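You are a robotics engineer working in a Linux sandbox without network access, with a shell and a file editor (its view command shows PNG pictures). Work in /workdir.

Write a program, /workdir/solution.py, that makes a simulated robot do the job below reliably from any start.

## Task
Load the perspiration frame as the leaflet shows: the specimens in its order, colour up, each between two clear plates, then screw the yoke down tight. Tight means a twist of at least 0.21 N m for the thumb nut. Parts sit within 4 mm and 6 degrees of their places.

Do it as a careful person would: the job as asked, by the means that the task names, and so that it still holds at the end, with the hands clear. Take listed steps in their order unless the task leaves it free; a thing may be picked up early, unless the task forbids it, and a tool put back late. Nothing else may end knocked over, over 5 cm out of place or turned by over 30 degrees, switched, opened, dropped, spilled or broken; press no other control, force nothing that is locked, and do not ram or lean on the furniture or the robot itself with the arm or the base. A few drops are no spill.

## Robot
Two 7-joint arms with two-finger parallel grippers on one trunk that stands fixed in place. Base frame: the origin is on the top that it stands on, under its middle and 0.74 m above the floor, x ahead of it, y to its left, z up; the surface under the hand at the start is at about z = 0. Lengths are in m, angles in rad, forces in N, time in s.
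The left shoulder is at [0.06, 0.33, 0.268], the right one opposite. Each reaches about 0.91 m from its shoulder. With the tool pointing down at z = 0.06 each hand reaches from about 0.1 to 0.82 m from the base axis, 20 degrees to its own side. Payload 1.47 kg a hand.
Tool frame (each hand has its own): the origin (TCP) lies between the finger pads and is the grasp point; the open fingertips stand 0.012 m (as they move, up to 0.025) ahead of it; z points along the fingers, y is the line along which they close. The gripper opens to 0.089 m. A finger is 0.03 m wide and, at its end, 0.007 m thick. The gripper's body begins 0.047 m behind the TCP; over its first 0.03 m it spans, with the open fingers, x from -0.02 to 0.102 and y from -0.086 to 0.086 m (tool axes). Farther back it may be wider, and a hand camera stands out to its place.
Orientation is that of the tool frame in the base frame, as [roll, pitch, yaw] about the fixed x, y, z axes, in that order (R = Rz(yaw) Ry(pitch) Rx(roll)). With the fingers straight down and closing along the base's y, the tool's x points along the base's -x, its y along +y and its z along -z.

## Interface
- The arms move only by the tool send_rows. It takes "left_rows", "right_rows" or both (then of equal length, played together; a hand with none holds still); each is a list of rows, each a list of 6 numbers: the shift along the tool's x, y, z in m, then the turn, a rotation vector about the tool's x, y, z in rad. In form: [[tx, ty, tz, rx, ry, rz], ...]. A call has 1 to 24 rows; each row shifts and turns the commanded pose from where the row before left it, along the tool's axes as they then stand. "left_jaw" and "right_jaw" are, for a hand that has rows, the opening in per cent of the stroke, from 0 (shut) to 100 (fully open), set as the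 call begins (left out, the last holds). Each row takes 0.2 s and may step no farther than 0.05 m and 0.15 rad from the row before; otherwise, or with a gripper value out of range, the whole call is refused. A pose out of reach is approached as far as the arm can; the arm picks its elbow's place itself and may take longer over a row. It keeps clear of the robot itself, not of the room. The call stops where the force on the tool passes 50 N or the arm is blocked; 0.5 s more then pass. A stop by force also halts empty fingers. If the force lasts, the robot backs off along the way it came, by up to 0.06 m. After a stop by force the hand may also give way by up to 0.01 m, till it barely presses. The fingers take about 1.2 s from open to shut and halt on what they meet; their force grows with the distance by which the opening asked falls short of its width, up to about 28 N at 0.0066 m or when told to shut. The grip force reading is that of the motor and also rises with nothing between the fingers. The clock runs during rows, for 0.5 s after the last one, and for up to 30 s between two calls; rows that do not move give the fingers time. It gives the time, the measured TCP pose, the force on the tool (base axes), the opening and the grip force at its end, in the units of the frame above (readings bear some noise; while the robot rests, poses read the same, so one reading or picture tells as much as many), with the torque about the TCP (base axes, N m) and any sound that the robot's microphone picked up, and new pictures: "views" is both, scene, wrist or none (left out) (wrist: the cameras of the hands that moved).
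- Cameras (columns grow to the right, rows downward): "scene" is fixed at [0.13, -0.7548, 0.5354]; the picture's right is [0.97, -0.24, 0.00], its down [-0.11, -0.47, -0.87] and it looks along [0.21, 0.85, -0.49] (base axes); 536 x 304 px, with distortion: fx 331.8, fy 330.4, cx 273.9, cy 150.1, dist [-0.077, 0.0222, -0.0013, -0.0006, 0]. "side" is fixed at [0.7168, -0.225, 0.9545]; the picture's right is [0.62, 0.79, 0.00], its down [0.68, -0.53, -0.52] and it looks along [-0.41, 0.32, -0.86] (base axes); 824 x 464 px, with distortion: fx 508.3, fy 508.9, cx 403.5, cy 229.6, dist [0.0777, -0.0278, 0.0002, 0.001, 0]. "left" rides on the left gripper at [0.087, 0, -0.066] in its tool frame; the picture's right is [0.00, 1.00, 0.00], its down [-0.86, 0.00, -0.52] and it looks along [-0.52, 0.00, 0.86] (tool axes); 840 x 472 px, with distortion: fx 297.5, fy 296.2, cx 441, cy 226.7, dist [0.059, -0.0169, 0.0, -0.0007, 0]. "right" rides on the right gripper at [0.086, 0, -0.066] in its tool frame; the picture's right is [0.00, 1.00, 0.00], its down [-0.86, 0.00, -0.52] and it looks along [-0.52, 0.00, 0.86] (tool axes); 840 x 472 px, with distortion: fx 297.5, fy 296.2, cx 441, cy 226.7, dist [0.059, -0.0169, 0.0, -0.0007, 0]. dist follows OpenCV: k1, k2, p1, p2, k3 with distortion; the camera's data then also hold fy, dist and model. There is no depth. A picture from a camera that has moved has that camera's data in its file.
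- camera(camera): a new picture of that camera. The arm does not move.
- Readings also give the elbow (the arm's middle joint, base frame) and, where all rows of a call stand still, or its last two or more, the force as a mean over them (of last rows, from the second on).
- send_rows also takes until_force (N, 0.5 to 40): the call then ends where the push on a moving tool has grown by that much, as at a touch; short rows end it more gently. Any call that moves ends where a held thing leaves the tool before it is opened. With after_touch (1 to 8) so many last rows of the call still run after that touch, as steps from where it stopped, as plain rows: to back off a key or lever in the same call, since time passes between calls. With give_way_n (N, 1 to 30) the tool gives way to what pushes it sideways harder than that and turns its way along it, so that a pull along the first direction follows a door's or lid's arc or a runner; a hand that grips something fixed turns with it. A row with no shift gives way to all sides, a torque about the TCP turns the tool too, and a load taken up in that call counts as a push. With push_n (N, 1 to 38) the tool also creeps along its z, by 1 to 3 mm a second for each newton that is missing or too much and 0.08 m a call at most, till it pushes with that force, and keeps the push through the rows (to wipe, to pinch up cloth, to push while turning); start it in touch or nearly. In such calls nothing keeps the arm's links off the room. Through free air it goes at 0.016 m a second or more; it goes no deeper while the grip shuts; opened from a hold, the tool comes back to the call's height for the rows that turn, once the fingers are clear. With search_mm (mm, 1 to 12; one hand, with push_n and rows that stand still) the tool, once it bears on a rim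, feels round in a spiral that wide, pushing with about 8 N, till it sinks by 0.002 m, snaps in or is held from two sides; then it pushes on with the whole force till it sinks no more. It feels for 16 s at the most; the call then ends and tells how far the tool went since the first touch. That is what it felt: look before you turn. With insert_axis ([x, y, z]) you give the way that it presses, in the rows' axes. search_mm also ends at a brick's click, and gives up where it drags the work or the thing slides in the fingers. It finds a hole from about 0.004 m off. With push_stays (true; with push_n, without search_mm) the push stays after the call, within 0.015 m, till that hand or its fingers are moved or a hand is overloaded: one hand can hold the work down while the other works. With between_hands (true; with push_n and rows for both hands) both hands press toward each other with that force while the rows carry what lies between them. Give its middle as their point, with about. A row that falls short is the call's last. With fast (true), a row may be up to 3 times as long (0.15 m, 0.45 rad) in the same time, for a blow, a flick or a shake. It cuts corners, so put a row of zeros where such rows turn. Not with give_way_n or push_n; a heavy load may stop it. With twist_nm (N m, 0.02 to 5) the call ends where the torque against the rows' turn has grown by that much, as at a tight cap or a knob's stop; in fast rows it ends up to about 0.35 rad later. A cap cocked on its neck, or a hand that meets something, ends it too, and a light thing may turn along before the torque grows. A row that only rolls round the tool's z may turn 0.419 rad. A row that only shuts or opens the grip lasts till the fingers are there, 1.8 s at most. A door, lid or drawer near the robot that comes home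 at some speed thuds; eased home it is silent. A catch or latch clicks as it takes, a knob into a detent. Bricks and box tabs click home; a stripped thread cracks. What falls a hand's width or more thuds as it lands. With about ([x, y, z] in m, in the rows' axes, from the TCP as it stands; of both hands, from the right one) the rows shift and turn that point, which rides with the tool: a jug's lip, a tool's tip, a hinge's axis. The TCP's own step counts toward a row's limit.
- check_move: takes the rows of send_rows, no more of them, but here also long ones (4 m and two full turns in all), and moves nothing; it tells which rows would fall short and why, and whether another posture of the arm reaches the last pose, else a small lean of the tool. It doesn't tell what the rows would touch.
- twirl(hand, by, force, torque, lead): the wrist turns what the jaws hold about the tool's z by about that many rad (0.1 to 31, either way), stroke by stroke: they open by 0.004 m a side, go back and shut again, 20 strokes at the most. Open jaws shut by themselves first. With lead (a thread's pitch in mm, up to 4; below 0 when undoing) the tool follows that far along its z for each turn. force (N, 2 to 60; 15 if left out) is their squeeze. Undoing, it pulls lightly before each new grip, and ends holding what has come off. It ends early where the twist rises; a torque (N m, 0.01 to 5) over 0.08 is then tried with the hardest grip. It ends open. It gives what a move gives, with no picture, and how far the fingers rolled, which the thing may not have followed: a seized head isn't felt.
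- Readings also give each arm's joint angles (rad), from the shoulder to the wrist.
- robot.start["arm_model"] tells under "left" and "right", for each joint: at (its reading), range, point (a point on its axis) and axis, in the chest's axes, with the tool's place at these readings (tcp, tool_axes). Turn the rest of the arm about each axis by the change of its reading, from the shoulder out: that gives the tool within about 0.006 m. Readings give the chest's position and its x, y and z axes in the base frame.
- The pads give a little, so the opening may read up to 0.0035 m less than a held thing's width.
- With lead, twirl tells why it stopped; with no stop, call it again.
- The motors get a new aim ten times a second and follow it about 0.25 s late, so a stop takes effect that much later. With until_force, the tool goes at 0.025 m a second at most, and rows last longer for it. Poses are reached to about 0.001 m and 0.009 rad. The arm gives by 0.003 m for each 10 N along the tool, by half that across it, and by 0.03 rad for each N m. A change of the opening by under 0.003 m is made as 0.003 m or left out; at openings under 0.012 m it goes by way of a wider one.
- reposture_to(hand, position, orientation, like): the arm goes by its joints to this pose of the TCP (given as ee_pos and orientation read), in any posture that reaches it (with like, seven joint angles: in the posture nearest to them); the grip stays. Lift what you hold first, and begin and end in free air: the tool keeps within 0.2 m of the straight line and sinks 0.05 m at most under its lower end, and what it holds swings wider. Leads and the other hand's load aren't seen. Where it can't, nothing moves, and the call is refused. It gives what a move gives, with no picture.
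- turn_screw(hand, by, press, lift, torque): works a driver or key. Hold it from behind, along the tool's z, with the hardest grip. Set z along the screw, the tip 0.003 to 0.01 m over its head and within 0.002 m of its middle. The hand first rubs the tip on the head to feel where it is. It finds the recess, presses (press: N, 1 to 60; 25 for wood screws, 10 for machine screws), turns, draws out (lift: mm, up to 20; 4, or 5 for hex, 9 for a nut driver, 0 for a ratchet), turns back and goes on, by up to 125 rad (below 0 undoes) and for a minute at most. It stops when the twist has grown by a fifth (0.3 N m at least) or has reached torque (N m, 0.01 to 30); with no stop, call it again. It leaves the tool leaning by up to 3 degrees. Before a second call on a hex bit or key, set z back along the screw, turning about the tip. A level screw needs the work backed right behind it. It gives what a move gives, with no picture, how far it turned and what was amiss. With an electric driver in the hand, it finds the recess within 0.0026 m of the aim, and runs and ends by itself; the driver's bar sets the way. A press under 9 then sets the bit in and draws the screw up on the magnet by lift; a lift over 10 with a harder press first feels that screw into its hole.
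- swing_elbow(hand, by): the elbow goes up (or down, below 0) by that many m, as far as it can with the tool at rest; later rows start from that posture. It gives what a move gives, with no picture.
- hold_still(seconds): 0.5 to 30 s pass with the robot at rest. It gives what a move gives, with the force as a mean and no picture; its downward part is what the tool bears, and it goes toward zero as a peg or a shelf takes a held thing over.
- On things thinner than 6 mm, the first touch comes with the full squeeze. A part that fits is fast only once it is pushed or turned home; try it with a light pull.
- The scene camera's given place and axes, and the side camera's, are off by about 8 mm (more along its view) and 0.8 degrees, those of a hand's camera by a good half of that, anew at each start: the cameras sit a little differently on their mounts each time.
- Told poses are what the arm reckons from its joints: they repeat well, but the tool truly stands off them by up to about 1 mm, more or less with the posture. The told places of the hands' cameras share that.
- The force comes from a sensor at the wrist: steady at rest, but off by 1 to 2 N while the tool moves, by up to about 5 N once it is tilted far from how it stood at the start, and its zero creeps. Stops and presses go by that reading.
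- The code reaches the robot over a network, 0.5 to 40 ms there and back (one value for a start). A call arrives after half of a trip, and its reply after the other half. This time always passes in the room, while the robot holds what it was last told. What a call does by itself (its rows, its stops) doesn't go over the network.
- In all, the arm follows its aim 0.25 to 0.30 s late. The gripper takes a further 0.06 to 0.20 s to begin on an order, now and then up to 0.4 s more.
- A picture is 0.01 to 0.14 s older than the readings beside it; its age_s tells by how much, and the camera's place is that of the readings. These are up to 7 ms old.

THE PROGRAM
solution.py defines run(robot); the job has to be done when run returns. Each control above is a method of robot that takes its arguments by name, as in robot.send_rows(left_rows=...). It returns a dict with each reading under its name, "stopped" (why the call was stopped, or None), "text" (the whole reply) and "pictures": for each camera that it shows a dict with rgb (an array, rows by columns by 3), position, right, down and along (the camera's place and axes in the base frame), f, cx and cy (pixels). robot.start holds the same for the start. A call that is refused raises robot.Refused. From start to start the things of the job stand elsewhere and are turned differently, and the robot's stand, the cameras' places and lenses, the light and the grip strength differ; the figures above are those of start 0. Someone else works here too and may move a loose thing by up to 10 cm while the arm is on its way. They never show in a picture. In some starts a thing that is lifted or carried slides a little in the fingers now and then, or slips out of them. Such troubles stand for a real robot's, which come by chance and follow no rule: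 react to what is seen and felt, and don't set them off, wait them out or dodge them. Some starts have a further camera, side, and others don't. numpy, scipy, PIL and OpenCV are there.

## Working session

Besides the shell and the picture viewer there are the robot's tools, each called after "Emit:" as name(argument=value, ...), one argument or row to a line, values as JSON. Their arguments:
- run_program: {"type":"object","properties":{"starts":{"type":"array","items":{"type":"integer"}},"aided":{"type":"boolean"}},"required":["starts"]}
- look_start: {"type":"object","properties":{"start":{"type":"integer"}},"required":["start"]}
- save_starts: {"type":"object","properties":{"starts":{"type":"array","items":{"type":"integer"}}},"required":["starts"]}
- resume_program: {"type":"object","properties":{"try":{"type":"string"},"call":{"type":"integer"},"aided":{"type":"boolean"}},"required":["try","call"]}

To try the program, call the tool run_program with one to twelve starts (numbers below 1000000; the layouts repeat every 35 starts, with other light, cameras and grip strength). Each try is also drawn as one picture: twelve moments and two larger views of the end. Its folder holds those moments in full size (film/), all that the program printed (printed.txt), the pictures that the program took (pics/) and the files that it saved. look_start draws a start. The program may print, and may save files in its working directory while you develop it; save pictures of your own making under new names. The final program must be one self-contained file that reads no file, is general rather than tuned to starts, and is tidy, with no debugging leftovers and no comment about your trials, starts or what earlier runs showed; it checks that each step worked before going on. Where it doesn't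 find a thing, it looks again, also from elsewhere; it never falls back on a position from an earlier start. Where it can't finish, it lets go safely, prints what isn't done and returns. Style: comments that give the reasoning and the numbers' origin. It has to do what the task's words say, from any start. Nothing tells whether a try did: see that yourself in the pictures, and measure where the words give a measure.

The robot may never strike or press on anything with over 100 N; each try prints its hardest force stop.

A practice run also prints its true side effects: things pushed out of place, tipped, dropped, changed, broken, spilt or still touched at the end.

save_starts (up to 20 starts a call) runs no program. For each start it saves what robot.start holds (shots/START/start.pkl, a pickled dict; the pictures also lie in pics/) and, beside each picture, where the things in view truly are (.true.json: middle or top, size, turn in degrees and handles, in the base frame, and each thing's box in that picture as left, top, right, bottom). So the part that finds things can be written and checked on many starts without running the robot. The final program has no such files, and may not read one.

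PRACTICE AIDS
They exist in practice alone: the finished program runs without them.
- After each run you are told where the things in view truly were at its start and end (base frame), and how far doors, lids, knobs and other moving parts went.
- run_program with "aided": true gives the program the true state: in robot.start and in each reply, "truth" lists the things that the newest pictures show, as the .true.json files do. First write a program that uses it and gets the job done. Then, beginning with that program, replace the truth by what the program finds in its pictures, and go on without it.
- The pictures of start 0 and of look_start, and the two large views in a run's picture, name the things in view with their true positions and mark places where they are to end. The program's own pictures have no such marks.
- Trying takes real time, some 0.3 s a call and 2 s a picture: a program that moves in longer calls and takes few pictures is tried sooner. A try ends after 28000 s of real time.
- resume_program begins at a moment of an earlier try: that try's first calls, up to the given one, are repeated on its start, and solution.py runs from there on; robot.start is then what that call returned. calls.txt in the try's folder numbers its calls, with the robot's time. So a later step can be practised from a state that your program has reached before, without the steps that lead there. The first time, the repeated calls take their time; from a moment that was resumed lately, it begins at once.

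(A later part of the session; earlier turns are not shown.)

```bash
cd /workdir; sed -n 481,860p dev/p3_job.py
```

```text
    def size_up(self, arm, part, reach):
        """Measure a part that lies level under the hand. Returns whether it is still there, or
        has been made out so well from several sides that a pinch is worth a try."""
        if not part.fallen or part.lies_flat:
            view, turn = self.look(arm), 0 if part.kind is NUT else 10 * reach
            spans = (reach, reach, 0.7 * reach * (not part.fallen), 0, 0, turn)
            fits = [measure(view, look, part.pose, spans, (0, 0, 0.001, 0.02, 0.02, 0))
                    for look in ((NUT, UPTURNED_NUT) if part.kind is NUT else (part.look,))]
            pose, support = max(fits, key=lambda fit: fit[1])
            log('  size', part.kind.name, np.round([f[1] for f in fits], 2), six(inverse(part.pose) @ pose), truth=(part.kind, pose))  #DBG
            if support > SURE and looks_like(view, part.look, pose):
                if part.kind is NUT:
                    part.overturned = support > fits[0][1]
                level = part.kind.rest if pose[2, 3] > part.kind.rest / 2 else 0.0
                part.pose = flat_pose(*pose[:2, 3], level, heading(pose))
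                part.fallen |= level != part.kind.rest
                return True
        return part.score > FOUND

    def pick(self, arm, part, hold):
        """Pinch a part from just above and lift it. Returns whether the fingers have it. The
        fingertips reach down as they close, so where they may have to graze what a fallen part
        lies on, that is felt for first."""
        kind, tool = part.kind, pinch(part, *hold)
        closing, up = fingertip(kind.width) - fingertip(kind.width + SPARE_GAP), -tool[:3, 2]
        self.pilot.run(arm, [drawn_back(tool, 0.024)])
        touched = arm.feel_down(tool, 0.004, up)
        if part.fallen:
            # Amid the stack there is nothing to touch, and the next plate is only 2.4 mm lower.
            amid = Part(PLATE, self.frame).covers(part.place) and kind not in SPECIMENS
            touched = touched or arm.feel_down(drawn_back(tool, -closing - 0.002 * (not amid)),
                                               0.001, up)
            arm.move([drawn_back(arm.target, closing - 0.0005 * touched)])
        short = (arm.pose - tool)[:3, 3] @ up
        log('  low', touched, six(inverse(tool) @ arm.pose))  #DBG
        if short < (0.003 if not part.fallen else 0.004 if part.lies_flat else 0.012):
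            grip = inverse(arm.pose) @ part.pose
            roll = abs(grip[1, 2])
            arm.span = kind.width * np.sqrt(1 - roll ** 2)
            arm.set_gap(arm.span - SQUEEZE)
            if arm.holds() and arm.gap < kind.width + 0.002:
                arm.load, arm.grip = kind, grip
                if roll < 0.09 and abs(grip[0, 2]) < 0.09:      # the pads have squared it
                    arm.grip = make_pose(grip[:3, 3] * (1, 0, 1), FINGERS_DOWN[:3, :3])
                self.lift(arm, TRAVEL_Z + kind.length / 2 * np.hypot(*part.pose[2, :2]))
                if arm.holds():
                    return True
        log('  pick failed', arm.gap)  #DBG
        self.let_go(arm, kind)
        return False

    def fetch(self, kind):
        """Pick up a part, square and near its middle, with an arm that can take it to the frame.
        Any other hold only serves to lay it out better. Returns the arm."""
        last, tries = None, 0
        for _ in range(10):
            self.hunt(kind, last)
            arm, part, hold = self.approach(kind, tries)
            if arm is None:
                self.draw_near(min(self.known(kind), key=lambda part: min(
                    self.strain(arm, part.place) for arm in self.pilot.arms)))
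                continue
            self.parts.remove(part)
            last = part.place
            # It may be moved at any time, so it is measured from above and again from close by.
            there = self.size_up(arm, part, 0.018)
            if there:
                self.pilot.run(arm, way_down(arm, pinch(part, *hold))[:2])
                there = self.size_up(arm, part, 0.005)
            if not there:
                self.lift(arm)
                self.look_again(part)
            elif not self.pick(arm, part, hold):
                tries += 1
                part = self.find_fallen(kind, last, [part.pose])
                for _ in range(3):
                    part = part and self.pull_clear(part)
            elif (arm.grip[2, 2] != -1 or abs(arm.grip[0, 3]) > 0.017      # the pins leave 20 mm
                  or kind is NUT and part.place[2] > 0.003        # which way up is not known yet
                  or not self.serves(arm)):
                last = self.set_aside(arm, part.overturned)
            elif part.overturned:
                last = self.turn_over(arm)
            else:
                return arm
        raise Trouble(f"a {kind.name} can't be picked up")

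    def look_again(self, part):
        """Look for a part that isn't as it was last seen: it was moved, or knocked askew."""
        log('  NOTE look again', part.kind.name)  #DBG
        for view in itertools.islice(self.views_of(self.handiest(part.place), part.place, 0.33), 1):
            self.note(view, part.place, 0.3)
        near = [other for other in self.parts if other.kind is part.kind
                and np.linalg.norm(other.place - part.place) < 0.015]
        self.parts = [other for other in self.parts if other not in near]
        if near or len(self.known(part.kind)) < self.wanted[part.kind]:
            self.find_fallen(part.kind, part.place, [other.pose for other in near + [part]])

    def free_room(self, place):
        """How far it is from a place to the nearest thing on the top."""
        things = [part for part in self.parts] + [Part(FRAME, self.frame)]
        gaps = [np.linalg.norm(np.maximum(0, np.abs(apply(inverse(thing.pose), np.r_[place[:2], 0])[:2])
                                          - (thing.kind.length / 2, thing.kind.width / 2)))
                for thing in things]
        return min(self.top.room(place), *gaps)

    def bare_spots(self, arm, room):
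        """A few places with so much bare top all round, or nearly, handy for this arm and for one
        that works at the frame."""
        servers = [one for one in self.pilot.arms if self.serves(one)]
        spots = [np.r_[arm.around(radius, bearing), 0] for radius in np.arange(0.245, 0.66, 0.0225)
                 for bearing in arm.outward * np.arange(-1.2, 1.3, 0.06)]
        rooms = [min(self.free_room(spot), room) for spot in spots]
        spots = [spot for spot, left in zip(spots, rooms) if left > max(rooms) - 0.015]
        spots.sort(key=lambda spot: np.linalg.norm(spot - arm.pose[:3, 3]) + self.strain(arm, spot)
                   + min(2, *(self.strain(one, spot) for one in servers))
                   - 40 * min(self.free_room(spot), room))
        chosen = []
        for spot in spots:
            if len(chosen) < 5 and all(np.linalg.norm(spot - other) > 0.08 for other in chosen):
                chosen.append(spot)
        return chosen

    def put_down(self, arm, tool):
        """Lower a held part till it or the fingers touch, and let go. Returns its pose."""
        kind = arm.load
        lowest = Part(kind, tool @ arm.grip).box[:, 2].min()
        self.pilot.run(arm, [shifted(tool, z=0.025 - min(lowest, 0))])
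        arm.feel_down(tool, 0.002)
        pose = arm.pose @ arm.grip
        log('  NOTE set aside', six(pose)[:3], arm.pose[2, 3])  #DBG
        arm.load = None
        arm.set_gap(kind.width + 2 * SPARE_GAP)
        return pose

    def set_aside(self, arm, overturned=False):
        """Put a held part on the bare top, where it comes to lie flat. The hand leans so as to
        hold it level, as far as the camera lets it. Returns the place."""
        kind, lean = arm.load, np.clip(-np.arcsin(arm.grip[0, 2]), -0.9, 0.15)
        tools = [drawn_back(hand_pose(*spot[:2], -0.002, heading(arm.pose) + turn, lean),
                            fingertip(kind.width))
                 for spot in self.bare_spots(arm, kind.length / 2 + 0.035)
                 for turn in (0, 1.3, -1.3)]
        tools = [tool for tool in tools if self.elbow_room(tool, STROKE) > 0.005]
        tool = tools[self.go(arm, [[at_height(tool, TRAVEL_Z), tool] for tool in tools])]
        pose = self.put_down(arm, tool)
        self.lift(arm)
        flat = flat_pose(*pose[:2, 3], 0, heading(pose))
        if pose[2, 2] > np.cos(0.1) and pose[2, 3] < 0.005:
            self.parts.insert(0, Part(kind, flat, 1.0, True, overturned))
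        else:
            self.find_fallen(kind, pose[:3, 3], [flat])
        return pose[:3, 3]

    def turn_over(self, arm):
        """Lay a held part on its other face. It is put down and pinched anew by the lower edge
        of the fingertips, the hand leaning as far as it can, and then the hand leans the other
        way. That stands a specimen on end, 18 degrees past upright, to fall over; pinched 25 mm
        off its middle, it stands so high that the camera clears the top. A nut is too low for
        that, so it takes two quarter turns, and waits on its rim between the open fingers."""
        kind, ways = arm.load, []
        gap = kind.width + SPARE_GAP
        edges = [(0.025, 0, -0.925), (0.025, 0.082, 0.96)]      # ahead of the spot, height, lean
        if kind is NUT:
            edges = [(0.002, 0, -0.925), (0, 0.014, 0.55), (-0.001, 0.006, -0.925), (0, 0.014, 0.55)]
        for spot, yaw in itertools.product(self.bare_spots(arm, 0.12), np.arange(12) * np.pi / 6):
            ahead = np.r_[direction(yaw), 0]
            under_hand = spot + np.outer(np.linspace(-0.13, 0.15, 8), ahead)
            under_wrist = spot + np.outer(np.linspace(-0.25, 0.27, 8), ahead)
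            room = min(0.05, *map(self.free_room, under_hand))
            if not Part(FRAME, self.frame).covers(under_wrist, 0.07).any():
                down = hand_pose(*spot[:2], fingertip(kind.width) - 0.002, yaw)
                ways.append((room, [at_height(down, TRAVEL_Z), down] + [
                    on_edge(spot + x * ahead + (0, 0, z), yaw, lean, kind.width)
                    for x, z, lean in edges]))
        ways = [way for _, way in sorted(ways, key=lambda entry: -entry[0])[:10]]
        _, down, *turns = ways[self.go(arm, ways)]
        pose = self.put_down(arm, down)
        self.parts.insert(0, Part(kind, pose, 1.0, True, True))
        self.pilot.run(arm, [shifted(down, z=0.05), shifted(turns[0], z=0.03)], gap=gap)
        arm.feel_down(shifted(turns[0], z=-0.004), 0.002)
        arm.move([drawn_back(arm.target, fingertip(kind.width) - fingertip(gap) - 0.0005)])
        for number, (take, stand) in enumerate(zip(turns[::2], turns[1::2])):
            if number:
                self.pilot.run(arm, [take])
            log('  NOTE turn over', six(take), six(inverse(take) @ arm.pose)[:3], arm.joints, view=self.look(arm))  #DBG
            arm.set_gap(kind.width - SQUEEZE)
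            log('  NOTE gap', arm.gap * 1000, arm.force)  #DBG
            if not arm.holds():
                break
            with contextlib.suppress(Trouble):      # should it slip, it is looked for all the same
                self.pilot.run(arm, [at_height(take, stand[2, 3] + 0.02), shifted(stand, z=0.012)])
                arm.feel_down(stand, 0.002)
            log('  NOTE stand', arm.gap * 1000, six(inverse(stand) @ arm.pose)[:3], arm.joints, view=self.look(arm))  #DBG
            arm.set_gap(gap + SPARE_GAP * (kind is not NUT))
        self.lift(arm, turns[-1][2, 3] + 0.1)
        self.parts.pop(0)
        self.find_fallen(kind, pose[:3, 3])
        return pose[:3, 3]

    # ---- sliding

    def drag(self, arm, tool, goal):
        """Press the fingertips on a part with 4 N, which takes a second, and take it along. A
        leaning hand's sensor reads up to 5 N off, so what it reads in free air is added."""
        self.pilot.run(arm, [shifted(tool, z=0.018)])
        push = float(np.clip(4 + arm.force[2], 1, 12))
        if arm.feel_down(shifted(tool, z=-0.006), 0.002):
            ahead = (goal - tool)[:3, 3]        # hand and pads give by 1.5 mm
            goal = shifted(goal, *0.0015 * ahead / np.linalg.norm(ahead))
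            way = between(arm.pose, at_height(goal, arm.pose[2, 3]), 0.004, 0.04)
            arm.send([STILL] * 6 + as_rows(arm.pose, way) + [STILL], push_n=push,
                     insert_axis=(-tool[2, :3]).tolist())
        log('    dragged', six(inverse(goal) @ arm.pose), arm.force)  #DBG

    def shove(self, part, goal):
        """Drag a part to a level pose, with upright fingers on its middle. Returns the arm."""
        arm, gap = self.handiest(part.place), max(0.012, part.kind.width - 0.022)
        middle = apply(part.pose, (0, 0, part.kind.thickness)) + (0, 0, fingertip(gap))
        motion = at_height(goal, 0) @ inverse(flat_pose(*part.place[:2], 0, heading(part.pose)))
        tools = [hand_pose(*middle, heading(part.pose) + turn) for turn in (0, np.pi, 1.57, -1.57)]
        ways = [[arm.over(tool, TRAVEL_Z), tool, motion @ tool] for tool in tools
                if min(self.elbow_room(tool, gap), self.elbow_room(motion @ tool, gap)) > 0]
        log('  NOTE shove', part.kind.name, six(inverse(part.pose) @ goal), len(ways))  #DBG
        self.drag(arm, *ways[self.go(arm, ways, gap)][1:])
        self.parts.remove(part)
        self.lift(arm)
        return arm

    def pull_clear(self, part):
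        """Drag a fallen part from what it leans on or lies against, if there is a way over bare
        top to where the fingers have 30 mm round it. Returns it as it is found after that."""
        frame, steps = Part(FRAME, self.frame), np.arange(-0.17, 0.17, 0.003)
        spots = part.place + list(itertools.product(steps, steps, [0]))
        things = spots[(self.top.room(spots) == 0) & ~part.covers(spots, 0.006) | frame.covers(spots)]
        beside = things[~part.covers(things)]

        def hindrance(shift):
            swept = np.any([part.covers(beside - share * shift) for share in (0.3, 0.6, 1)], axis=0)
            strain = min(self.strain(arm, part.place + shift) for arm in self.pilot.arms)
            return (3 * swept.sum() + part.covers(things - shift, 0.03).sum()
                    + 400 * np.linalg.norm(shift) + 30 * strain + 20 * shift.any())

        shift = min((np.r_[length * direction(way), 0] for length in (0, 0.02, 0.035, 0.05, 0.07)
                     for way in np.arange(16) * np.pi / 8), key=hindrance)
        log('  NOTE pull clear', shift * 1000, round(hindrance(0 * shift)), round(hindrance(shift)))  #DBG
        if shift.any() and not frame.covers(part.place) and part.pose[2, 2] > np.cos(0.5):
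            with contextlib.suppress(NoWay):
                goal = flat_pose(*(part.place + shift)[:2], 0, heading(part.pose))
                self.shove(part, goal)
                return self.find_fallen(part.kind, goal[:3, 3], [goal])
        return None

    def draw_near(self, part):
        """Slide a part that no hand can pinch toward the shoulder, along its rails if it is on
        them. A neighbour that is in the way is put aside first."""
        kind, arm = part.kind, min(self.pilot.arms, key=lambda arm: self.strain(arm, part.place))
        if not arm.calibrated:
            self.calibrate(arm)
        self.parts.remove(part)
        part = self.find_fallen(kind, part.place, [part.pose])
        if part is None:
            return
        place, (radius, bearing) = part.place, arm.polar(part.place)
        inward, on_rails = bearing + np.pi, place[2] > RACK_TOP - 0.003
        if on_rails:
            inward += wrap(2 * (heading(part.pose) + np.pi / 2 - inward)) / 2
        way = np.outer(np.arange(0.01, 0.3, 0.002), np.r_[direction(inward), 0])
        shift = next((step for step in way if arm.polar(place + step)[0] < FAR + 0.005), None)
        if shift is None or radius < FAR - 0.02:
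            raise Trouble(f"the {kind.name} is out of reach")
        for other in (other for its in KIT if its is not kind for other in self.known(its)):
            if arm.polar(other.place)[0] < radius - 0.02 and other.covers(
                    np.linspace(place, place + shift, 9), kind.width / 2 + SPARE_GAP).any():
                part.fallen = not on_rails
                self.set_aside(self.fetch(other.kind))
                return
        self.slide(arm, part, shift, inward, on_rails)

    def slide(self, arm, part, shift, inward, on_rails):
        """A hand that leans, with its camera on top, reaches 0.87 m with the lower edge of its
        fingertips. Between the rails they hook the part's far side. Elsewhere they press on it
        and take it along, but on rails no farther than they must, since the rack comes too."""
        kind, ahead = part.kind, np.r_[direction(inward), 0]
        spot = part.place - (kind.width / 2 + 0.012) * ahead - (0, 0, 0.003)
        beyond = arm.polar(spot)[0] - 0.87
        hooks = on_rails and beyond < 0
        if hooks:
            stroke = shift + 0.008 * ahead
        else:
            spot = part.place + (0, 0, kind.thickness)
            stroke = shift = min(beyond + 0.004, 0.04) * ahead if on_rails else shift
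        gap, options = 0.0 if kind is NUT else 0.02, []
        for lean in (0.5, 0.7, 0.85):
            tool = on_edge(spot, inward, -lean, gap)
            options.append([shifted(tool, *(0.03 * ahead + (0, 0, 0.1))), shifted(tool, z=0.018),
                            tool, shifted(tool, *stroke)])
        _, above, tool, goal = options[self.go(arm, options, gap)]
        log('  NOTE slide', kind.name, hooks, shift * 1000, six(tool), arm.joints, truth=(kind, part.pose))  #DBG
        if hooks:
            self.pilot.run(arm, [above])
            arm.feel_down(tool, 0.002)
            # Leaning fingers would wedge the part down on the rails and drag the rack along, so
            # they rise a little in each short push, and back off after it.
            for pose in between(arm.pose, shifted(arm.pose, *stroke), 0.005, ROW_TURN):
                push, back = shifted(pose, z=0.0012), shifted(pose, *(-0.003 * ahead))
                arm.move([push, push, back], until_force=8)
        else:
            self.drag(arm, tool, goal)
        log('    slid', six(arm.pose)[:3], arm.force)  #DBG
        self.pilot.run(arm, [shifted(arm.pose, z=0.02),
                             shifted(arm.pose, *(0.03 * ahead + (0, 0, 0.1)))])
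        carried = [other for other in self.parts if on_rails and not hooks and other.place[2] > 0.009
                   and np.linalg.norm(np.cross(other.place - part.place, ahead)) < 0.02]
        for moved in set(carried + [part]):
            moved.pose, moved.fallen, moved.score = shifted(moved.pose, *shift), False, 1.0

    # ---- making room

    def hemmed_in(self, frame):
        """By how much the frame is too close to a column for an upright hand to work in it."""
        places = apply(frame, [(0, 0, 0), (STUD_X, 0, 0), (-STUD_X, 0, 0)])
        return max(need - arm.polar(place)[0] for arm in self.pilot.arms
                   for place, need in zip(places, (NEAR + 0.01, NEAR - 0.01, NEAR - 0.01)))

    def towed(self, x, way):
        """The frame's poses, at every centimetre, as it trails behind the stud at x."""
        stud, yaw = apply(self.frame, (x, 0, 0))[:2], heading(self.frame)
        while True:
            stud = stud + 0.01 * direction(way)
            yaw += np.sign(x) * np.sin(way - yaw) * 0.01 / TRAIL
            yield flat_pose(*(stud - x * direction(yaw)), 0, yaw)

    def tows(self):
        """Straight pulls (stud, direction, length) that slide the frame over bare top to where
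        it is less hemmed in, the best first. What was seen of the frame itself spoils the map
        of the top round where it was found."""
        box = corners(FRAME.length, FRAME.width, 0, 0)[[0, 2, 6, 4, 0]]
        outline = np.vstack([np.linspace(a, b, 9) for a, b in zip(box, box[1:])])
        ranked = []
        for x, way in itertools.product((STUD_X, -STUD_X), np.arange(0, 2 * np.pi, 0.13)):
            room, best = 0.04, (10 * self.hemmed_in(self.frame), 0)
            for length, pose in zip(np.arange(0.01, 0.2, 0.01), self.towed(x, way)):
                points = apply(pose, outline)
                room = self.top.room(points[~self.first_seen.covers(points, 0.025)]).min(initial=room)
                if room < 0.01:
                    break
                best = min(best, (10 * max(0, self.hemmed_in(pose)) + length + 4 * (0.04 - room),
                                  length))
            if best[1]:
                ranked.append((best[0], x, way, best[1]))
        return [tow for _, *tow in sorted(ranked)]

    def make_room(self):
        """Slide the frame away from a column. It is wider than the gripper opens, so it is towed
        by a stud, which takes some 20 N. The pads face the way of the pull, and hold the stud
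        as low as the gripper's body lets them."""
        gap = 0.008 + 2 * SPARE_GAP
        for (x, way, length), arm in itertools.product(self.tows(), self.pilot.arms):
            pull = np.r_[length * direction(way), 0]
            tools = [hand_pose(*apply(self.frame, (x, 0, 0))[:2], 0.051, way + turn)
                     for turn in (np.pi / 2, -np.pi / 2)]
            ways = [[at_height(tool, TRAVEL_Z), tool, shifted(tool, *pull),
                     at_height(shifted(tool, *pull), TRAVEL_Z)] for tool in tools]
            if arm.polar(tools[0][:3, 3])[0] > 0.2 and self.pilot.in_reach(arm, ways, gap):
                if not arm.calibrated:
                    self.calibrate(arm)
                with contextlib.suppress(NoWay):
                    tool = tools[self.go(arm, ways, gap)]
                    break
        else:
            return
        self.check_frame(self.look(arm))
        tool = make_pose(apply(at_height(self.frame, tool[2, 3]), (x, 0, 0)), tool[:3, :3])
        self.pilot.run(arm, [at_height(tool, STUD_TOP + 0.035)])
        if not arm.feel_down(tool, 0.005):
            arm.set_gap(0)
            log('  NOTE frame gap', arm.gap, arm.force, x, np.degrees(wrap(way - heading(self.frame))), length)  #DBG
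            if arm.gap > 0.004:
```

```bash
cd /workdir; sed -n 861,1170p dev/p3_job.py
```

```text
                line = between(arm.pose, shifted(arm.pose, *pull), 0.005, ROW_TURN)
                arm.send(as_rows(arm.pose, line), until_force=40)
                arm.target = arm.pose       # it lags under the pull
            log('  NOTE frame moved', arm.gap, arm.force, six(inverse(tool) @ arm.pose))  #DBG
            poses = self.towed(x, way)
            for _ in range(round(np.linalg.norm((arm.pose - tool)[:2, 3]) / 0.01)):
                self.frame = next(poses)
            arm.set_gap(gap)
        self.lift(arm)
        self.find_frame()
        log('  NOTE hemmed', self.hemmed_in(self.frame))  #DBG

    # ---- setting down

    def measure_load(self, view):
        """Measure a part in the fingers, and hide it from the view. Edges behind it can pass
        for its own, so it is taken to have slid only if that fits clearly better."""
        arm, kind = view.arm, view.arm.load
        turn = 0 if kind is NUT else 0.01
        pose, support = measure(view, kind, view.tool @ arm.grip, (.003, 0, 0, 0, 0, 0),
                                (0, .001, .0007, .005, .005, turn))
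        slid, better = measure(view, kind, view.tool @ arm.grip, (.012, 0, .004, 0, 20 * turn, 0),
                               (0, .002, 0, .01, .02, 2 * turn))
        log('  aim', round(support, 2), six(inverse(view.tool @ arm.grip) @ pose), round(better, 2), six(inverse(view.tool @ arm.grip) @ slid), truth=(kind, slid if better > support + 0.15 else pose))  #DBG
        if better > support + 0.15:
            pose, support = slid, better
        view.hide(apply(pose, corners(kind.length + 0.004, kind.width + 0.004, 0,
                                      kind.thickness + 0.002)))
        if support > 0.8 * SURE:
            arm.grip = inverse(view.tool) @ pose

    def over_frame(self, arm, x):
        """Carry a part over its place. It and the frame are measured in one picture there, so
        that what is left of the camera's error cancels. Returns its seat, in the frame's axes."""
        nut = arm.load is NUT
        seats = [flat_pose(x, 0, STUD_TOP if nut else self.stack, turn)
                 for turn in (nut_turns(x) if nut else (0, np.pi))]
        # With the hand off the middle, the frame's end would be out of the picture.
        centred = shifted(arm.grip, x=-arm.grip[0, 3])
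        ways = [[self.frame @ at_height(seat, STUD_TOP + (0.02 if nut else 0.012)) @ inverse(centred),
                 self.frame @ seat @ inverse(arm.grip)] for seat in seats]
        seat = seats[self.go_to_turn(arm, ways) if nut else self.go(arm, ways)]
        if not arm.holds():
            raise Dropped(f"the {arm.load.name} is no longer in the fingers")
        view = self.look(arm)
        self.measure_load(view)
        if not (self.check_frame(view) or self.confirmed):
            raise Trouble("the frame isn't where it was")
        return seat

    def ease_down(self, arm, seat, rims):
        """Lower a held part onto its seat; returns whether it got there. Past the rims (the
        tops of studs and pins) it goes in steps of 1.2 mm, which build up 4 N at the most, and
        the force is read at rest, where it is good to 0.3 N. The posts' tapered tips push the
        part the way it has to go. Arm and camera together may err by 4 mm in height."""
        line, z, floor, stopped = seat, STUD_TOP + 0.004, seat[2, 3], None
        tool = lambda: self.frame @ at_height(line, z) @ inverse(arm.grip)
        self.pilot.run(arm, [tool()], step=0.01)
        rest = arm.force, arm.torque
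        for _ in range(70):
            ahead = [z - rim - 0.002 for rim in (*rims, floor + 0.002) if z > rim - 0.005]
            step = np.clip(min(ahead, default=0), 0.0012, 0.006)
            push, twist = ((self.frame @ seat)[:3, :3].T @ (now - then)
                           for now, then in zip((arm.force, arm.torque), rest))
            aside = np.array([push[0], push[1], twist[2] / STUD_X])
            size, borne = np.linalg.norm(aside), push[2] > 1.5 or bool(stopped)
            if size > 1 or borne: log('    z %.1f' % (1000 * z), push, twist, six(inverse(seat) @ line)[[0, 1, 5]])  #DBG
            if borne and z < floor + 0.005 and (size < push[2] or stopped or z < floor - 0.002):
                return True
            if size > max(1.0, 0.5 * push[2]):
                shift = 0.0005 * aside / size
                line = line @ flat_pose(*shift[:2], 0, shift[2] / STUD_X)
                z -= 0 if borne or size > 2.5 else 0.0012
            elif borne:         # square on top of a post; the torque tells on which side
                away = (np.sign(twist[1]), 0) if z > PIN_TOP + 0.005 else (0, -np.sign(twist[0]))
                line, z = line @ make_pose((*0.0008 * np.array(away), 0)), z + 0.0024
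            else:
                z -= step
            if z < floor - 0.007 or np.linalg.norm((line - seat)[:2, 3]) > 0.0035:
                break
            stopped = arm.move([tool()], until_force=12)
        log('  NOTE not seated', z - floor, six(inverse(seat) @ line))  #DBG
        return False

    def seat(self, arm):
        """Set a held part on the stack, and let go."""
        kind = arm.load
        rims = [] if kind in SPECIMENS else [STUD_TOP] if kind is YOKE else [STUD_TOP, PIN_TOP]
        for _ in range(3):
            seat = self.over_frame(arm, 0)
            if self.ease_down(arm, seat, rims):
                log('  lowered', six(inverse(self.frame @ seat) @ arm.pose @ arm.grip))  #DBG
                self.let_go(arm, kind)
                return
            self.lift(arm)
        raise Trouble(f"the {kind.name} doesn't go into the frame")

    # ---- checking and mending

    def unlay(self, pose=None):
        """Count the top part of the stack as one that has to be picked up again."""
        kind = self.laid.pop()
        self.wanted[kind] += 1
        pose = self.frame @ make_pose((0, 0, self.stack)) if pose is None else pose
        self.parts.insert(0, Part(kind, pose, 2.0, fallen=True))

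    def inspect(self, arm):
        """See that the top specimen lies in its place, under a plate or not. If it doesn't,
        clear the way to it. The posts hold all other parts to within 1 mm."""
        count = max((n for n, kind in enumerate(self.laid) if kind in SPECIMENS), default=None)
        if count is None or PRESSURE_PLATE in self.laid:
            return
        for view in itertools.chain([self.look(arm)], self.views_of(arm, self.frame[:3, 3])):
            self.check_frame(view)
            place = self.frame @ make_pose((0, 0, self.level(count)))
            pose, support = measure(view, self.laid[count], place, (.012, .011, 0, 0, 0, .2),
                                    (0, 0, .001, 0, 0, 0))
            off = np.linalg.norm((pose - place)[:2, 3]), abs(wrap(heading(pose) - heading(place)))
            log('  inspect', round(support, 2), six(inverse(place) @ pose), truth=(self.laid[count], pose))  #DBG
            if support > SURE:
                break
        if support > SURE and off[0] < 0.003 and off[1] < np.radians(4):
            return
        log('  RECOVER specimen is off')  #DBG
        if len(self.laid) > count + 1:
            self.unlay()
            self.set_aside(self.fetch(PLATE))
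        self.unlay(pose)
        if support < SURE:
            self.find_fallen(self.parts.pop(0).kind, place[:3, 3])

    def lay(self):
        """Fetch the next part and put it on the stack."""
        kind = self.plan[len(self.laid)]
        log('LAY', kind.name)  #DBG
        fell_in = [part for part in self.known(kind) if not part.overturned
                   and self.is_seated(part, 0.015) and part.pose[2, 2] > np.cos(0.08)]
        if fell_in and self.is_seated(fell_in[0]):
            self.parts.remove(fell_in[0])
            arm = self.handiest(self.frame[:3, 3])
        elif fell_in and kind in SPECIMENS and self.shoves < 2:
            # Near the plate's edge it is hard to pinch, but it slides with ease.
            turn = np.pi * (fell_in[0].pose[:3, 0] @ self.frame[:3, 0] < 0)
            self.shoves += 1
            arm = self.shove(fell_in[0], self.frame @ flat_pose(0, 0, 0, turn))
        else:
            arm, self.shoves = self.fetch(kind), 0
            self.seat(arm)
        log('  laid', *['NOTE fell in'] * bool(fell_in), truth=(kind, self.frame @ make_pose((0, 0, self.stack))), view=self.look(arm))  #DBG
        self.laid.append(kind)
        self.wanted[kind] -= 1
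        self.confirmed = False
        self.inspect(arm)

    def recover(self, trouble):
        """Come back to a known state: empty hands up, and the frame and any lost part found."""
        print(f"{trouble}; looking again")
        for arm in self.pilot.arms:
            kind, place = arm.load, arm.pose[:3, 3]
            if kind and (isinstance(trouble, Dropped) or not arm.holds()):
                log('  DROPPED', kind.name, six(arm.pose)); dump(self)  #DBG
                self.let_go(arm, kind)
                self.find_fallen(kind, place)
                return
            self.free_hand(arm)
        self.find_frame()

    # ---- the nuts

    def start_nut(self, x):
        """Fetch a nut and set it on a stud. Its bore has a chamfer, which centres it from 1.5 mm
        off if the hand presses and gives way; from farther off it has to be felt for."""
        log('LAY nut')  #DBG
        arm = self.fetch(NUT)
        for _ in range(3):
            seat = self.over_frame(arm, x)
            tool = self.frame @ seat @ inverse(arm.grip)
            self.pilot.run(arm, [shifted(tool, z=0.006)])
            if arm.feel_down(shifted(tool, z=-LEAD_IN - 0.004), 0.0012):
                for way in ({"give_way_n": 1.5, "push_n": 8}, {"search_mm": 3, "push_n": 6}):
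                    arm.send([STILL] * 10, **way)
                    off = arm.pose[:3, 3] - tool[:3, 3]
                    log('  nut', list(way)[0], off * 1000, truth=(NUT, arm.pose @ arm.grip))  #DBG
                    if abs(off[2] + LEAD_IN) < 0.6 * LEAD_IN and np.hypot(*off[:2]) < 0.005:
                        arm.load, self.confirmed = None, False
                        self.nuts[x], self.wanted[NUT] = 0.0, self.wanted[NUT] - 1
                        self.turn_nut(arm, x, 2.0, SNUG)
                        return
            self.pilot.run(arm, [shifted(arm.pose, z=0.02)])
        raise Trouble("the nut doesn't go onto its stud")

    def turn_nut(self, arm, x, angle, torque):
        """Turn the nut between the fingers and leave it. Returns whether it rose to torque."""
        start = arm.pose
        bears = arm.twirl(angle, torque)
        self.nuts[x] += arm.readings["fingers rolled"]
        log('  twirl', x, torque, bears, arm.readings['fingers rolled'], arm.readings['strokes'], round(self.nuts[x], 1))  #DBG
        route = [shifted(arm.pose, z=0.025)]
        if not arm.accepts(route):      # the camera may have come round under a shoulder
            route = [at_height(start, arm.pose[2, 3] + rise) for rise in (0, 0.025)]
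            arm.set_gap(NUT.width + SPARE_GAP)
        self.pilot.run(arm, route, gap=NUT.width + SPARE_GAP)
        return bears

    def grip_nut(self, x):
        """Bring the open fingers round the nut on a stud. Returns the arm, and the nut's height
        over the yoke as it is seen."""
        z = max(STUD_TOP - LEAD_IN - PITCH * self.nuts[x] / (2 * np.pi), self.stack)
        stud = apply(self.frame, (x, 0, z))
        nuts = [self.frame @ flat_pose(x, 0, z, turn) for turn in nut_turns(x)]
        tools = [pinch(Part(NUT, nut), 0) for nut in nuts]
        arm = min(self.pilot.arms, key=lambda arm: self.strain(arm, stud) + 2 * (
            not self.serves(arm)) + np.linalg.norm(arm.pose[:3, 3] - stud) + (not arm.calibrated))
        if not arm.calibrated:
            self.calibrate(arm)
        nut = nuts[self.go_to_turn(arm, [[shifted(tool, z=0.025), tool] for tool in tools],
                                   NUT.width + SPARE_GAP)]
        view = self.look(arm)
        pose, support = measure(view, NUT, nut, (.004, .004, .005, 0, 0, 0))
        log('  on stud', round(support, 2), 'h %.1f' % (1000 * (pose[2, 3] - self.stack)), six(inverse(nut) @ pose)[:3], truth=(NUT, pose))  #DBG
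        if support > SURE:
            self.pilot.run(arm, [shifted(pinch(Part(NUT, pose), 0), z=0.015)])
            if not arm.feel_down(pinch(Part(NUT, pose), 0), 0.004):
                return arm, pose[2, 3] - self.frame[2, 3] - self.stack
        raise Trouble("a nut isn't found on its stud")

    def screw_down(self):
        """The yoke rocks on the pressure plate's bosses, so the nuts are brought down together:
        each by count to within a turn of the yoke, then by turns, until neither goes on."""
        free_run = 2 * np.pi * (STUD_TOP - LEAD_IN - self.stack) / PITCH - 6
        for x in sorted(self.nuts, key=self.nuts.get, reverse=True):
            while self.nuts[x] < free_run - 1:
                if self.turn_nut(self.grip_nut(x)[0], x, min(15, free_run - self.nuts[x]), SNUG):
                    break
        firm = []
        for _ in range(24):
            x = min((x for x in self.nuts if x not in firm), key=self.nuts.get)
            before, (arm, height) = self.nuts[x], self.grip_nut(x)
            bears = self.turn_nut(arm, x, 3.0, TIGHT)
            if bears and height > 0.004:
                raise Trouble("a nut binds before it reaches the yoke")
            # A nut that goes on may have taken the load off the other.
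            firm = (firm if self.nuts[x] - before < 1 else []) + [x] * bears
            if len(firm) == 2:
                self.tight = True
                log('  end', view=self.look(arm))  #DBG
                return
        raise Trouble("the nuts don't come tight")

    # ---- the whole

    def step(self):
        if self.frame is None:
            self.survey()
        elif not self.plan:
            self.plan = [kind for specimen in self.read_leaflet() for kind in (PLATE, specimen)]
            self.plan += [PLATE, PRESSURE_PLATE, YOKE]
        elif self.hemmed_in(self.frame) > 0.02 and self.moves < 4 and not self.nuts:
            self.moves += 1
            self.make_room()
        elif self.laid != self.plan:
            self.lay()
        elif len(self.nuts) < 2:
            self.start_nut(next(x for x in (STUD_X, -STUD_X) if x not in self.nuts))
        else:
            self.screw_down()
        dump(self)  #DBG

    def work(self):
        """Sixteen steps do the job; the rest are for making up what goes wrong. It gives up
        after eight failures in a row."""
        trouble, failures = None, 0
        for _ in range(60):
            try:
                if trouble:
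                    self.recover(trouble)
                self.step()
                trouble, failures = None, 0
                if self.tight:
                    return
            except (Trouble, self.robot.Refused) as error:
                trouble, failures = error, failures + 1
                log('  NOTE', error)  #DBG
                SPY.troubles += not isinstance(error, Dropped)  #DBG
                if SPY.troubles > 5: raise  #DBG
                if failures == 8 or self.frame is None or isinstance(error, Missing):
                    raise
        raise Trouble("the stack doesn't stay as it is laid")

    def withdraw(self):
        """Put down what is held, and take both hands away."""
        for arm in self.pilot.arms:
            try:
                self.free_hand(arm)
                self.pilot.park(arm)
            except (Trouble, self.robot.Refused) as error:
                print(f"The {arm.side} hand stays where it is: {error}")

    def left_undone(self):
        if not self.plan:
            return "the whole job"
        return ", ".join([f"lay the {kind.name}" for kind in self.plan[len(self.laid):]]
                         + ["fit a thumb nut"] * (2 - len(self.nuts)) + ["tighten the nuts"])
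```

```bash
cd /workdir; cat tools/lg.sh; grep -n "falls short" runs/045_start40/log.txt | head -3; L=$(grep -n "falls short" runs/045_start40/log.txt | head -1 | cut -d: -f1); sed -n "$((L-10)),$((L+12))p" runs/045_start40/log.txt | cut -c1-220
```

```text
#!/bin/sh
# lg.sh run from to
awk -v a=${2:-0} -v b=${3:-99999} '{s=$0; sub(/^ *\[/,"",s); n=s+0; if (n>=a && n<=b) print}' /workdir/runs/$1/log.txt | grep -v -E "cand|    z " | sed 's/np.float64//g' | cut -c1-${W:-175}
35:[108]   NOTE the left hand falls short
49:[122]   NOTE the left hand falls short
63:[136]   NOTE the left hand falls short
  [99] check:  1: the arm would meet the other arm; short by 0.085 m and 0.0 rad; another
  [100] check:  1: the arm would meet the other arm; short by 0.004 m and 0.0 rad; another
  [101] check:  1: the arm would meet the other arm; short by 0.004 m and 0.0 rad; another
[101]   reposture left [ 1.34 -0.91 -0.63  2.62 -0.49  1.36  1.06] inf 0.0
  [102] check:  1: the arm would meet the other arm; short by 0.004 m and 0.0 rad; another
  [103] check:  1: the arm would meet the other arm; short by 0.004 m and 0.0 rad; another
  [104] check:  1: the arm would meet the other arm; short by 0.004 m and 0.0 rad; another
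  [105] check:  1: the arm would meet the other arm; short by 0.004 m and 0.0 rad; another
  [106] check:  1: the arm would meet the other arm; short by 0.004 m and 0.0 rad; another
  [107] check:  1: the arm would meet the other arm; short by 0.004 m and 0.0 rad; another
[108]   NOTE the left hand falls short
  [110] check:  1: the arm would meet the other arm; short by 0.003 m and 0.0 rad; another
  [111] check:  1: the arm would meet the other arm; short by 0.003 m and 0.0 rad; another
  [112] check:  1: the arm would meet the other arm; short by 0.003 m and 0.0 rad; another
  [113] check:  1: the arm would meet the other arm; short by 0.003 m and 0.0 rad; another
  [114] check:  1: the arm would meet the other arm; short by 0.003 m and 0.0 rad; another
  [115] check:  1: the arm would meet the other arm; short by 0.003 m and 0.0 rad; another
[115]   reposture left [ 0.14 -0.96  0.68  2.61  0.55  1.4   0.06] inf 0.0
  [116] check:  1: the arm would meet the other arm; short by 0.003 m and 0.0 rad; another
  [117] check:  1: the arm would meet the other arm; short by 0.003 m and 0.0 rad; another
  [118] check:  1: the arm would meet the other arm; short by 0.003 m and 0.0 rad; another
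  [119] check:  1: the arm would meet the other arm; short by 0.003 m and 0.0 rad; another
  [120] check:  1: the arm would meet the other arm; short by 0.003 m and 0.0 rad; another
```

```bash
cd /workdir; cat dev/hook.py | head -120; ls runs/045_start40
```

```text
# ---- development logging
import pickle, time, builtins
def say(*a):
    with open('log.txt','a') as f: builtins.print(*a,file=f)
class Spy:
    def __init__(s, robot):
        s.r=robot; s.start=robot.start; s.Refused=robot.Refused; s.log=[]; s.tag=''; s.n=0; s.troubles=0; s.inject=None; s.trace=open('trace.txt','w'); s.count={}; s.truth=robot.start.get('truth'); s.state={}
        s.note(robot.start)
        global SPY; SPY=s
    def note(s,rep):
        if rep.get('truth'): s.truth=rep['truth']
        s.state.update({k:v for k,v in rep.items() if k not in('pictures','arm_model','text','truth')})
        for cam,p in rep.get('pictures',{}).items():
            k=s.count[cam]=s.count.get(cam,-1)+1
            s.log.append(dict({a:b for a,b in p.items() if a!='rgb'},cam=cam,k=k,n=s.n,tag=s.tag,state=dict(s.state),truth=rep.get('truth')))
    def __getattr__(s,name):
        def f(**k):
            s.n+=1
            if name=='camera':
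                import sys; f=sys._getframe(2); s.tag=f.f_code.co_name
            rep=s.inject(s,name,k) if s.inject else None
            try:
                if rep is None: rep=getattr(s.r,name)(**k)
            except s.Refused as e: s.n-=1; say('  [%d] NOTE REFUSED'%s.n,name,e,np.round(k.get('like',[]),2)); raise
            s.note(rep)
            h=k.get('hand') or ('left' if 'left_rows' in k else 'right' if 'right_rows' in k else None)
            if h and name!='check_move': builtins.print(s.n,name[:4],h[0],len(k.get(h+'_rows',[])),{a:b for a,b in k.items() if 'rows' not in a and a not in('hand','position','orientation','like')},'t%.1f'%rep['t'],(1000*np.array(rep[h+'_ee_pos'])).round(1),np.array(rep[h+'_ft_force']),'gap %.1f'%(1000*rep[h+'_finger_gap']),np.array(rep[h+'_joint angles']),(rep['stopped'] or '')[:40],file=s.trace,flush=True)
            if rep['stopped'] and 'as much as was asked' not in rep['stopped']: say('  [%d] %s stopped: %s'%(s.n,name,rep['stopped'].split(';')[0]))
            elif rep['stopped'] and VERBOSE: h='left' if 'left_rows' in k else 'right'; say('  [%d] touch z=%.1f'%(s.n,1000*rep[h+'_ee_pos'][2]),rep[h+'_ft_force'],rep[h+'_torque'],rep['stopped'][:22])
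            if name=='reposture_to' and np.abs(np.subtract(k['like'],rep[k['hand']+'_joint angles'])).max()>0.05: say('  [%d] reposture'%s.n,k['hand'],np.round(k['like'],2),rep[k['hand']+'_joint angles'])
            if name=='check_move' and 'short' in rep['text']: say('  [%d] check:'%s.n,rep['text'].split('(row')[-1][:75])
            for l in rep['text'].split('\n'):
                if any(w in l.split(':')[0] for w in('sound','hear','micro')): say('  [%d]'%s.n,l)
            return rep
        return f
    def save(s): pickle.dump(s.log,open('log.pkl','wb'))

np.set_printoptions(precision=2,suppress=True,linewidth=200)
SPY=None; VERBOSE=False
NM={'frame':'frame base','clear plate':'acrylic plate','pressure plate':'pressure plate','yoke':'yoke bar','thumb nut':'thumb nut'}
def six(p): return np.r_[p[:3,3]*1000,np.degrees(rotation_vector(p[:3,:3]))].round(1)
def log(*a,truth=None,view=None):
    x=[]
    if truth and SPY and SPY.truth:
        k,p=truth; c=[t for t in SPY.truth if t['name']==NM.get(k.name,'webbing specimen')]
        if c:
            t=min(c,key=lambda t:np.linalg.norm(np.array(t['centre'])-p[:3,3])); d=apply(inverse(p),t['centre'])*1000
            x=['| true',d[:2].round(1),'foot %.1f'%(t['foot_top_z'][0]*1000-p[2,3]*1000),'yaw %.1f'%np.degrees(wrap(2*(np.radians(t['yaw'])-heading(p)))/2),'tilt',t['tilt']]
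    say('[%d]'%(SPY.n if SPY else 0),*a,*x)

STATES={}
def dump(job):
    st={k:v for k,v in SPY.start.items() if k not in('truth','text')}
    st['pictures']={c:{k:v for k,v in p.items() if k!='rgb'} for c,p in st['pictures'].items()}
    STATES[SPY.n]=dict(start=st,wanted={k.name:v for k,v in job.wanted.items()},parts=[(p.kind.name,p.pose,p.score,p.fallen,p.overturned) for p in job.parts],laid=[k.name for k in job.laid],plan=[k.name for k in job.plan],loads=[a.load and a.load.name for a in job.pilot.arms],
        attrs=copy.deepcopy({k:v for k,v in vars(job).items() if isinstance(v,(float,int,np.ndarray)) or k=='nuts'}),leaflet=job.pilot.leaflet,readings=dict(SPY.state),
        arms=[(a.mount,a.calibrated,a.cast,a.shade,a.grip,a.span) for a in job.pilot.arms],truth=SPY.truth,first=job.first_seen and job.first_seen.pose)
    STATES[SPY.n]['bare']=np.packbits(job.top.bare)
    pickle.dump(STATES,open('states.pkl','wb'))
def restore(robot,S):
    K={k.name:k for k in KIT}; now=dict(robot.start); spy=Spy(robot); spy.start=S['start']; job=Job(spy)
    job.pilot.arms[0].readings.update(S['readings']); job.pilot.arms[0].readings.update(now)
    spy.state.update(S['readings'])
    job.wanted={K[k]:v for k,v in S['wanted'].items()}; job.parts=[Part(K[k],*r) for k,*r in S['parts']]
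    job.laid=[K[k] for k in S['laid']]; job.plan=[K[k] for k in S['plan']]
    b=S['bare']; job.top.bare=np.unpackbits(b)[:567*567].reshape(567,567) if b.ndim==1 else cv2.resize((b>0).astype(np.uint8),(567,567),interpolation=0)
    job.top.rooms=.003*cv2.distanceTransform(job.top.bare,cv2.DIST_L2,5)
    for a,l in zip(job.pilot.arms,S['loads']): a.load=K.get(l); a.target=a.pose
    vars(job).update(S['attrs']); job.first_seen=Part(FRAME,S.get('first',job.frame)); job.pilot.set_room(S['leaflet'])
    for a,r in zip(job.pilot.arms,S['arms']): a.mount,a.calibrated,a.cast,a.shade,a.grip,a.span=r
    return spy,job
def drive(robot,job,work=None):
    t=time.time()
    try: (work or job.work)(); print('DONE')
    except (Trouble,robot.Refused) as e: print('TROUBLE',e); dump(job)
    finally: robot.save(); print('real',round(time.time()-t))
    job.withdraw()
calls.txt
film
film.png
log.pkl
log.txt
pics
printed.txt
solution.py
states.pkl
trace.txt
```

```bash
cd /workdir; sed -n 1,26p runs/045_start40/log.txt | cut -c1-220; for n in $(seq 80 110); do grep "^$n " runs/045_start40/trace.txt | cut -c1-200; done
```

```text
  [18] reposture left [ 0.17 -0.43 -0.    2.02  0.    1.55 -2.4 ] [0.229, -0.429, -0.044, 2.021, -0.014, 1.552, -2.389]
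[19] survey [ 0.55 -0.04] []
[25]   read [[0.091, 0.0, 0.0, 0.0], [0.005, 0.0, 0.0, 0.073], [0.001, 0.099, 0.0, 0.0], [0.001, 0.002, 0.058, 0.0]]
[25] LAY clear plate
[33]   calib 0.9431818181818182 [398.4 125.9  -6.5  -0.3   0.2   1.6]
[36]   calib 0.9545454545454546 [398.9 125.   -7.1  -0.3   0.2   1.6]
[39]   calib 0.9659090909090909 [402.  126.2  -6.9  -0.   -0.9   1.7]
[42]   calib 0.9090909090909091 [402.6 128.   -6.8  -0.2  -0.7   1.7]
[42] calibrated left 0.353142989236039 [-1.   2.1 -6.5 -0.4 -0.   0.1] [400.9 127.1   0.    0.    0.    1.5]
[45]   size clear plate [0.92] [-7.3 -6.9  0.1  0.1  0.1 -2.6] | true [-0.2  0.1] foot -0.1 yaw -0.6 tilt 0
[47]   size clear plate [0.88] [ 0.4  0.1 -0.2 -0.1 -0.   0. ] | true [-0.5 -0. ] foot 0.2 yaw -0.6 tilt 0
[49]   low False [-0.4  0.1 -0.2 -0.  -0.3 -0.1]
[54]   aim 0.97 [-0.  -0.2 -0.4  0.   0.2  0.1] 0.97 [-0.  -0.2 -0.4  0.1  0.3  0.1] | true [0.2 0.3] foot -0.0 yaw -0.5 tilt 0
[54]   frame 1.0 [-0.4 -0.2  0.3  0.1] | true [ 0.5 -0.9] foot -0.3 yaw -0.7 tilt 0
[83]     z 12.8 [0.21 0.19 2.6 ] [-0.06  0.02  0.  ] [0. 0. 0.]
[83]   lowered [-0.4  0.3 -0.2  0.1 -0.  -0.2]
[86]   laid | true [ 0.5 -0.9] foot -0.3 yaw 0.3 tilt 0
[86] LAY red specimen
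[89]   size red specimen [1.] [11.3  8.6 -0.4 -0.1  0.1  2.8] | true [0.2 1.2] foot 0.4 yaw -0.6 tilt 0
[91]   size red specimen [1.] [ 0.4 -0.  -0.4 -0.2  0.  -0. ] | true [-0.2  1.2] foot 0.4 yaw -0.6 tilt 0
[93]   low False [ 0.  -0.4 -0.4 -0.   0.  -0.1]
  [96] check:  1: the arm would meet the other arm; short by 0.004 m and 0.0 rad; another
  [97] check:  1: the arm would meet the other arm; short by 0.004 m and 0.0 rad; another
  [98] check:  1: the arm would meet the other arm; short by 0.085 m and 0.0 rad; another
  [99] check:  1: the arm would meet the other arm; short by 0.085 m and 0.0 rad; another
  [100] check:  1: the arm would meet the other arm; short by 0.004 m and 0.0 rad; another
80 send l 3 {'until_force': 12} t125.9 [400.4 126.4  38.1] [-0.4  0.  -0.2] gap 57.9 [-0.1   0.17  0.61  2.51 -0.2   0.5   0.71] 
81 send l 3 {'until_force': 12} t127.1 [400.5 126.5  36.8] [-0.3 -0.2 -0.3] gap 57.9 [-0.1   0.17  0.61  2.51 -0.21  0.5   0.71] 
82 send l 3 {'until_force': 12} t128.2 [400.3 126.5  35.7] [-0.4 -0.1 -0.2] gap 57.9 [-0.1   0.18  0.61  2.51 -0.21  0.5   0.72] 
83 send l 3 {'until_force': 12} t129.4 [400.5 126.4  35.4] [-0.6 -0.3  2.5] gap 57.9 [-0.09  0.18  0.61  2.51 -0.21  0.49  0.72] 
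84 send l 1 {'left_jaw': 80.98987626546682} t130.6 [399.9 127.1  34.3] [ 0.  -0.1  0.5] gap 72.0 [-0.09  0.18  0.61  2.52 -0.22  0.49  0.72] 
85 send l 5 {} t132.1 [399.9 126.3 139.7] [-0.2 -0.1  0.3] gap 72.0 [-0.12 -0.15  0.65  2.44  0.12  0.82  0.47] 
88 send l 16 {'left_jaw': 60.742407199100114} t136.5 [ 235.6 -240.7  138.9] [-0.4 -0.3  0.1] gap 54.1 [ 0.67  0.65  0.77  1.59 -0.49  1.11  1.11] 
90 send l 5 {} t138.2 [ 222.3 -243.8   65.2] [-0.2  0.   0.4] gap 54.1 [ 0.72  0.75  0.72  1.65 -0.58  0.96  1.23] 
92 send l 3 {} t139.4 [ 221.2 -244.3   59. ] [-0.2 -0.2  0. ] gap 54.1 [ 0.73  0.76  0.71  1.65 -0.59  0.95  1.25] 
93 send l 9 {'until_force': 3.5} t141.8 [ 221.5 -243.5   35.3] [ 0.  -0.1 -0.2] gap 54.1 [ 0.74  0.8   0.68  1.66 -0.61  0.91  1.26] 
94 send l 1 {'left_jaw': 35.995496829446665} t143.4 [ 221.5 -243.5   35.4] [0.  0.1 0. ] gap 40.0 [ 0.74  0.8   0.68  1.66 -0.61  0.91  1.26] 
95 send l 5 {} t144.6 [ 220.8 -243.3  135.2] [ 0.1 -0.1 -0.2] gap 40.0 [ 0.7   0.64  0.76  1.6  -0.48  1.09  1.19] 
108 send l 5 {} t148.4 [ 220.8 -243.8  135.5] [ 0.  -0.1 -0.2] gap 40.0 [ 0.71  0.64  0.76  1.6  -0.48  1.09  1.19] 
109 send l 4 {} t149.4 [ 220.8 -243.9  136.7] [ 0.  -0.1 -0.2] gap 40.0 [ 0.71  0.64  0.76  1.6  -0.48  1.09  1.19] 
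```

```bash
cd /workdir; L=$(grep -n "falls short" runs/045_start41/log.txt | head -1 | cut -d: -f1); sed -n "$((L-24)),$((L+2))p" runs/045_start41/log.txt | cut -c1-200
```

```text
[166]   size blue specimen [1.] [ 0.1  0.2 -0.2 -0.2  0.1  0.1] | true [-0.6 -0.6] foot 0.2 yaw 0.1 tilt 0
[168]   low False [ 0.1 -0.5  0.5  0.1 -0.2  0.1]
[173]   aim 0.85 [ 0.1  0.7 -0.3 -0.1  0.  -0.1] 0.85 [ 0.1  0.7 -0.4 -0.1  0.  -0.1] | true [-0.9  0. ] foot 0.2 yaw -0.2 tilt 0
[173]   frame 0.98 [-0.2  0.   0.5 -0. ] | true [0.2 0.1] foot 0.3 yaw -0.3 tilt 0
[188]     z 26.8 [-0.92 -0.53  2.7 ] [-0.    0.03 -0.01] [0. 0. 0.]
[188]   lowered [-0.4  0.2  1.2 -0.1  0.  -0.3]
[191]   laid | true [ 1.2 -0.1] foot -0.1 yaw -0.3 tilt 0
[192]   frame 0.97 [ 0.1 -0.1 -0.4 -0. ] | true [0.1 0.3] foot 0.6 yaw -0.2 tilt 0
[192]   inspect 0.85 [ 0.1  0.2 -0.7  0.   0.  -0.1] | true [ 1.  -0.1] foot 0.9 yaw -0.1 tilt 0
[192] LAY clear plate
[196]   size clear plate [0.88] [-5.8  9.4  0.1 -0.3  0.1 -0.1] | true [ 0.8 -0.1] foot -0.1 yaw 0.4 tilt 0
[198]   size clear plate [0.88] [ 0.3  0.5  0.1 -0.3  0.1 -0. ] | true [ 0.5 -0.6] foot -0.1 yaw 0.4 tilt 0
[200]   low False [ 0.   0.1  0.3 -0.3  0.1  0.1]
[206]   aim 0.96 [ 0.4  0.6 -0.  -0.1  0.1  0.1] 0.96 [ 0.4  0.6  0.  -0.2  0.1  0.1] | true [-0.1 -0.8] foot -0.5 yaw 0.2 tilt 0
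[206]   frame 1.0 [-0.2  0.1  0.4  0.1] | true [0.3 0.2] foot 0.2 yaw -0.3 tilt 0
[232]     z 28.0 [-1.18  0.24  2.  ] [0.06 0.02 0.01] [0. 0. 0.]
[232]   lowered [-0.3  0.5 -0.  -0.   0.1 -0.1]
[235]   laid | true [0.3 0.2] foot 0.4 yaw -0.3 tilt 0
[236]   frame 0.95 [ 0.2  0.2 -0.4 -0. ] | true [0.1 0. ] foot 0.6 yaw -0.3 tilt 0
[236]   inspect 0.6 [ 0.7  0.2  0.1  0.   0.  -0.1] | true [ 0.4 -0.3] foot 0.1 yaw -0.1 tilt 0
[236] LAY yellow specimen
[239]   size yellow specimen [1.] [ 1.2 11.   0.   0.1  0.3 -1.6] | true [-0.3  0.4] foot -0.0 yaw 0.1 tilt 0
[241]   size yellow specimen [1.] [ 0.3  0.4 -0.3 -0.3  0.2 -0.1] | true [-0.7 -0. ] foot 0.3 yaw 0.2 tilt 0
[243]   low False [ 0.1  0.2 -0.   0.1 -0.3 -0.1]
[245]   NOTE the left hand falls short
[246]   NOTE the left hand falls short
[247]   NOTE the left hand falls short
```

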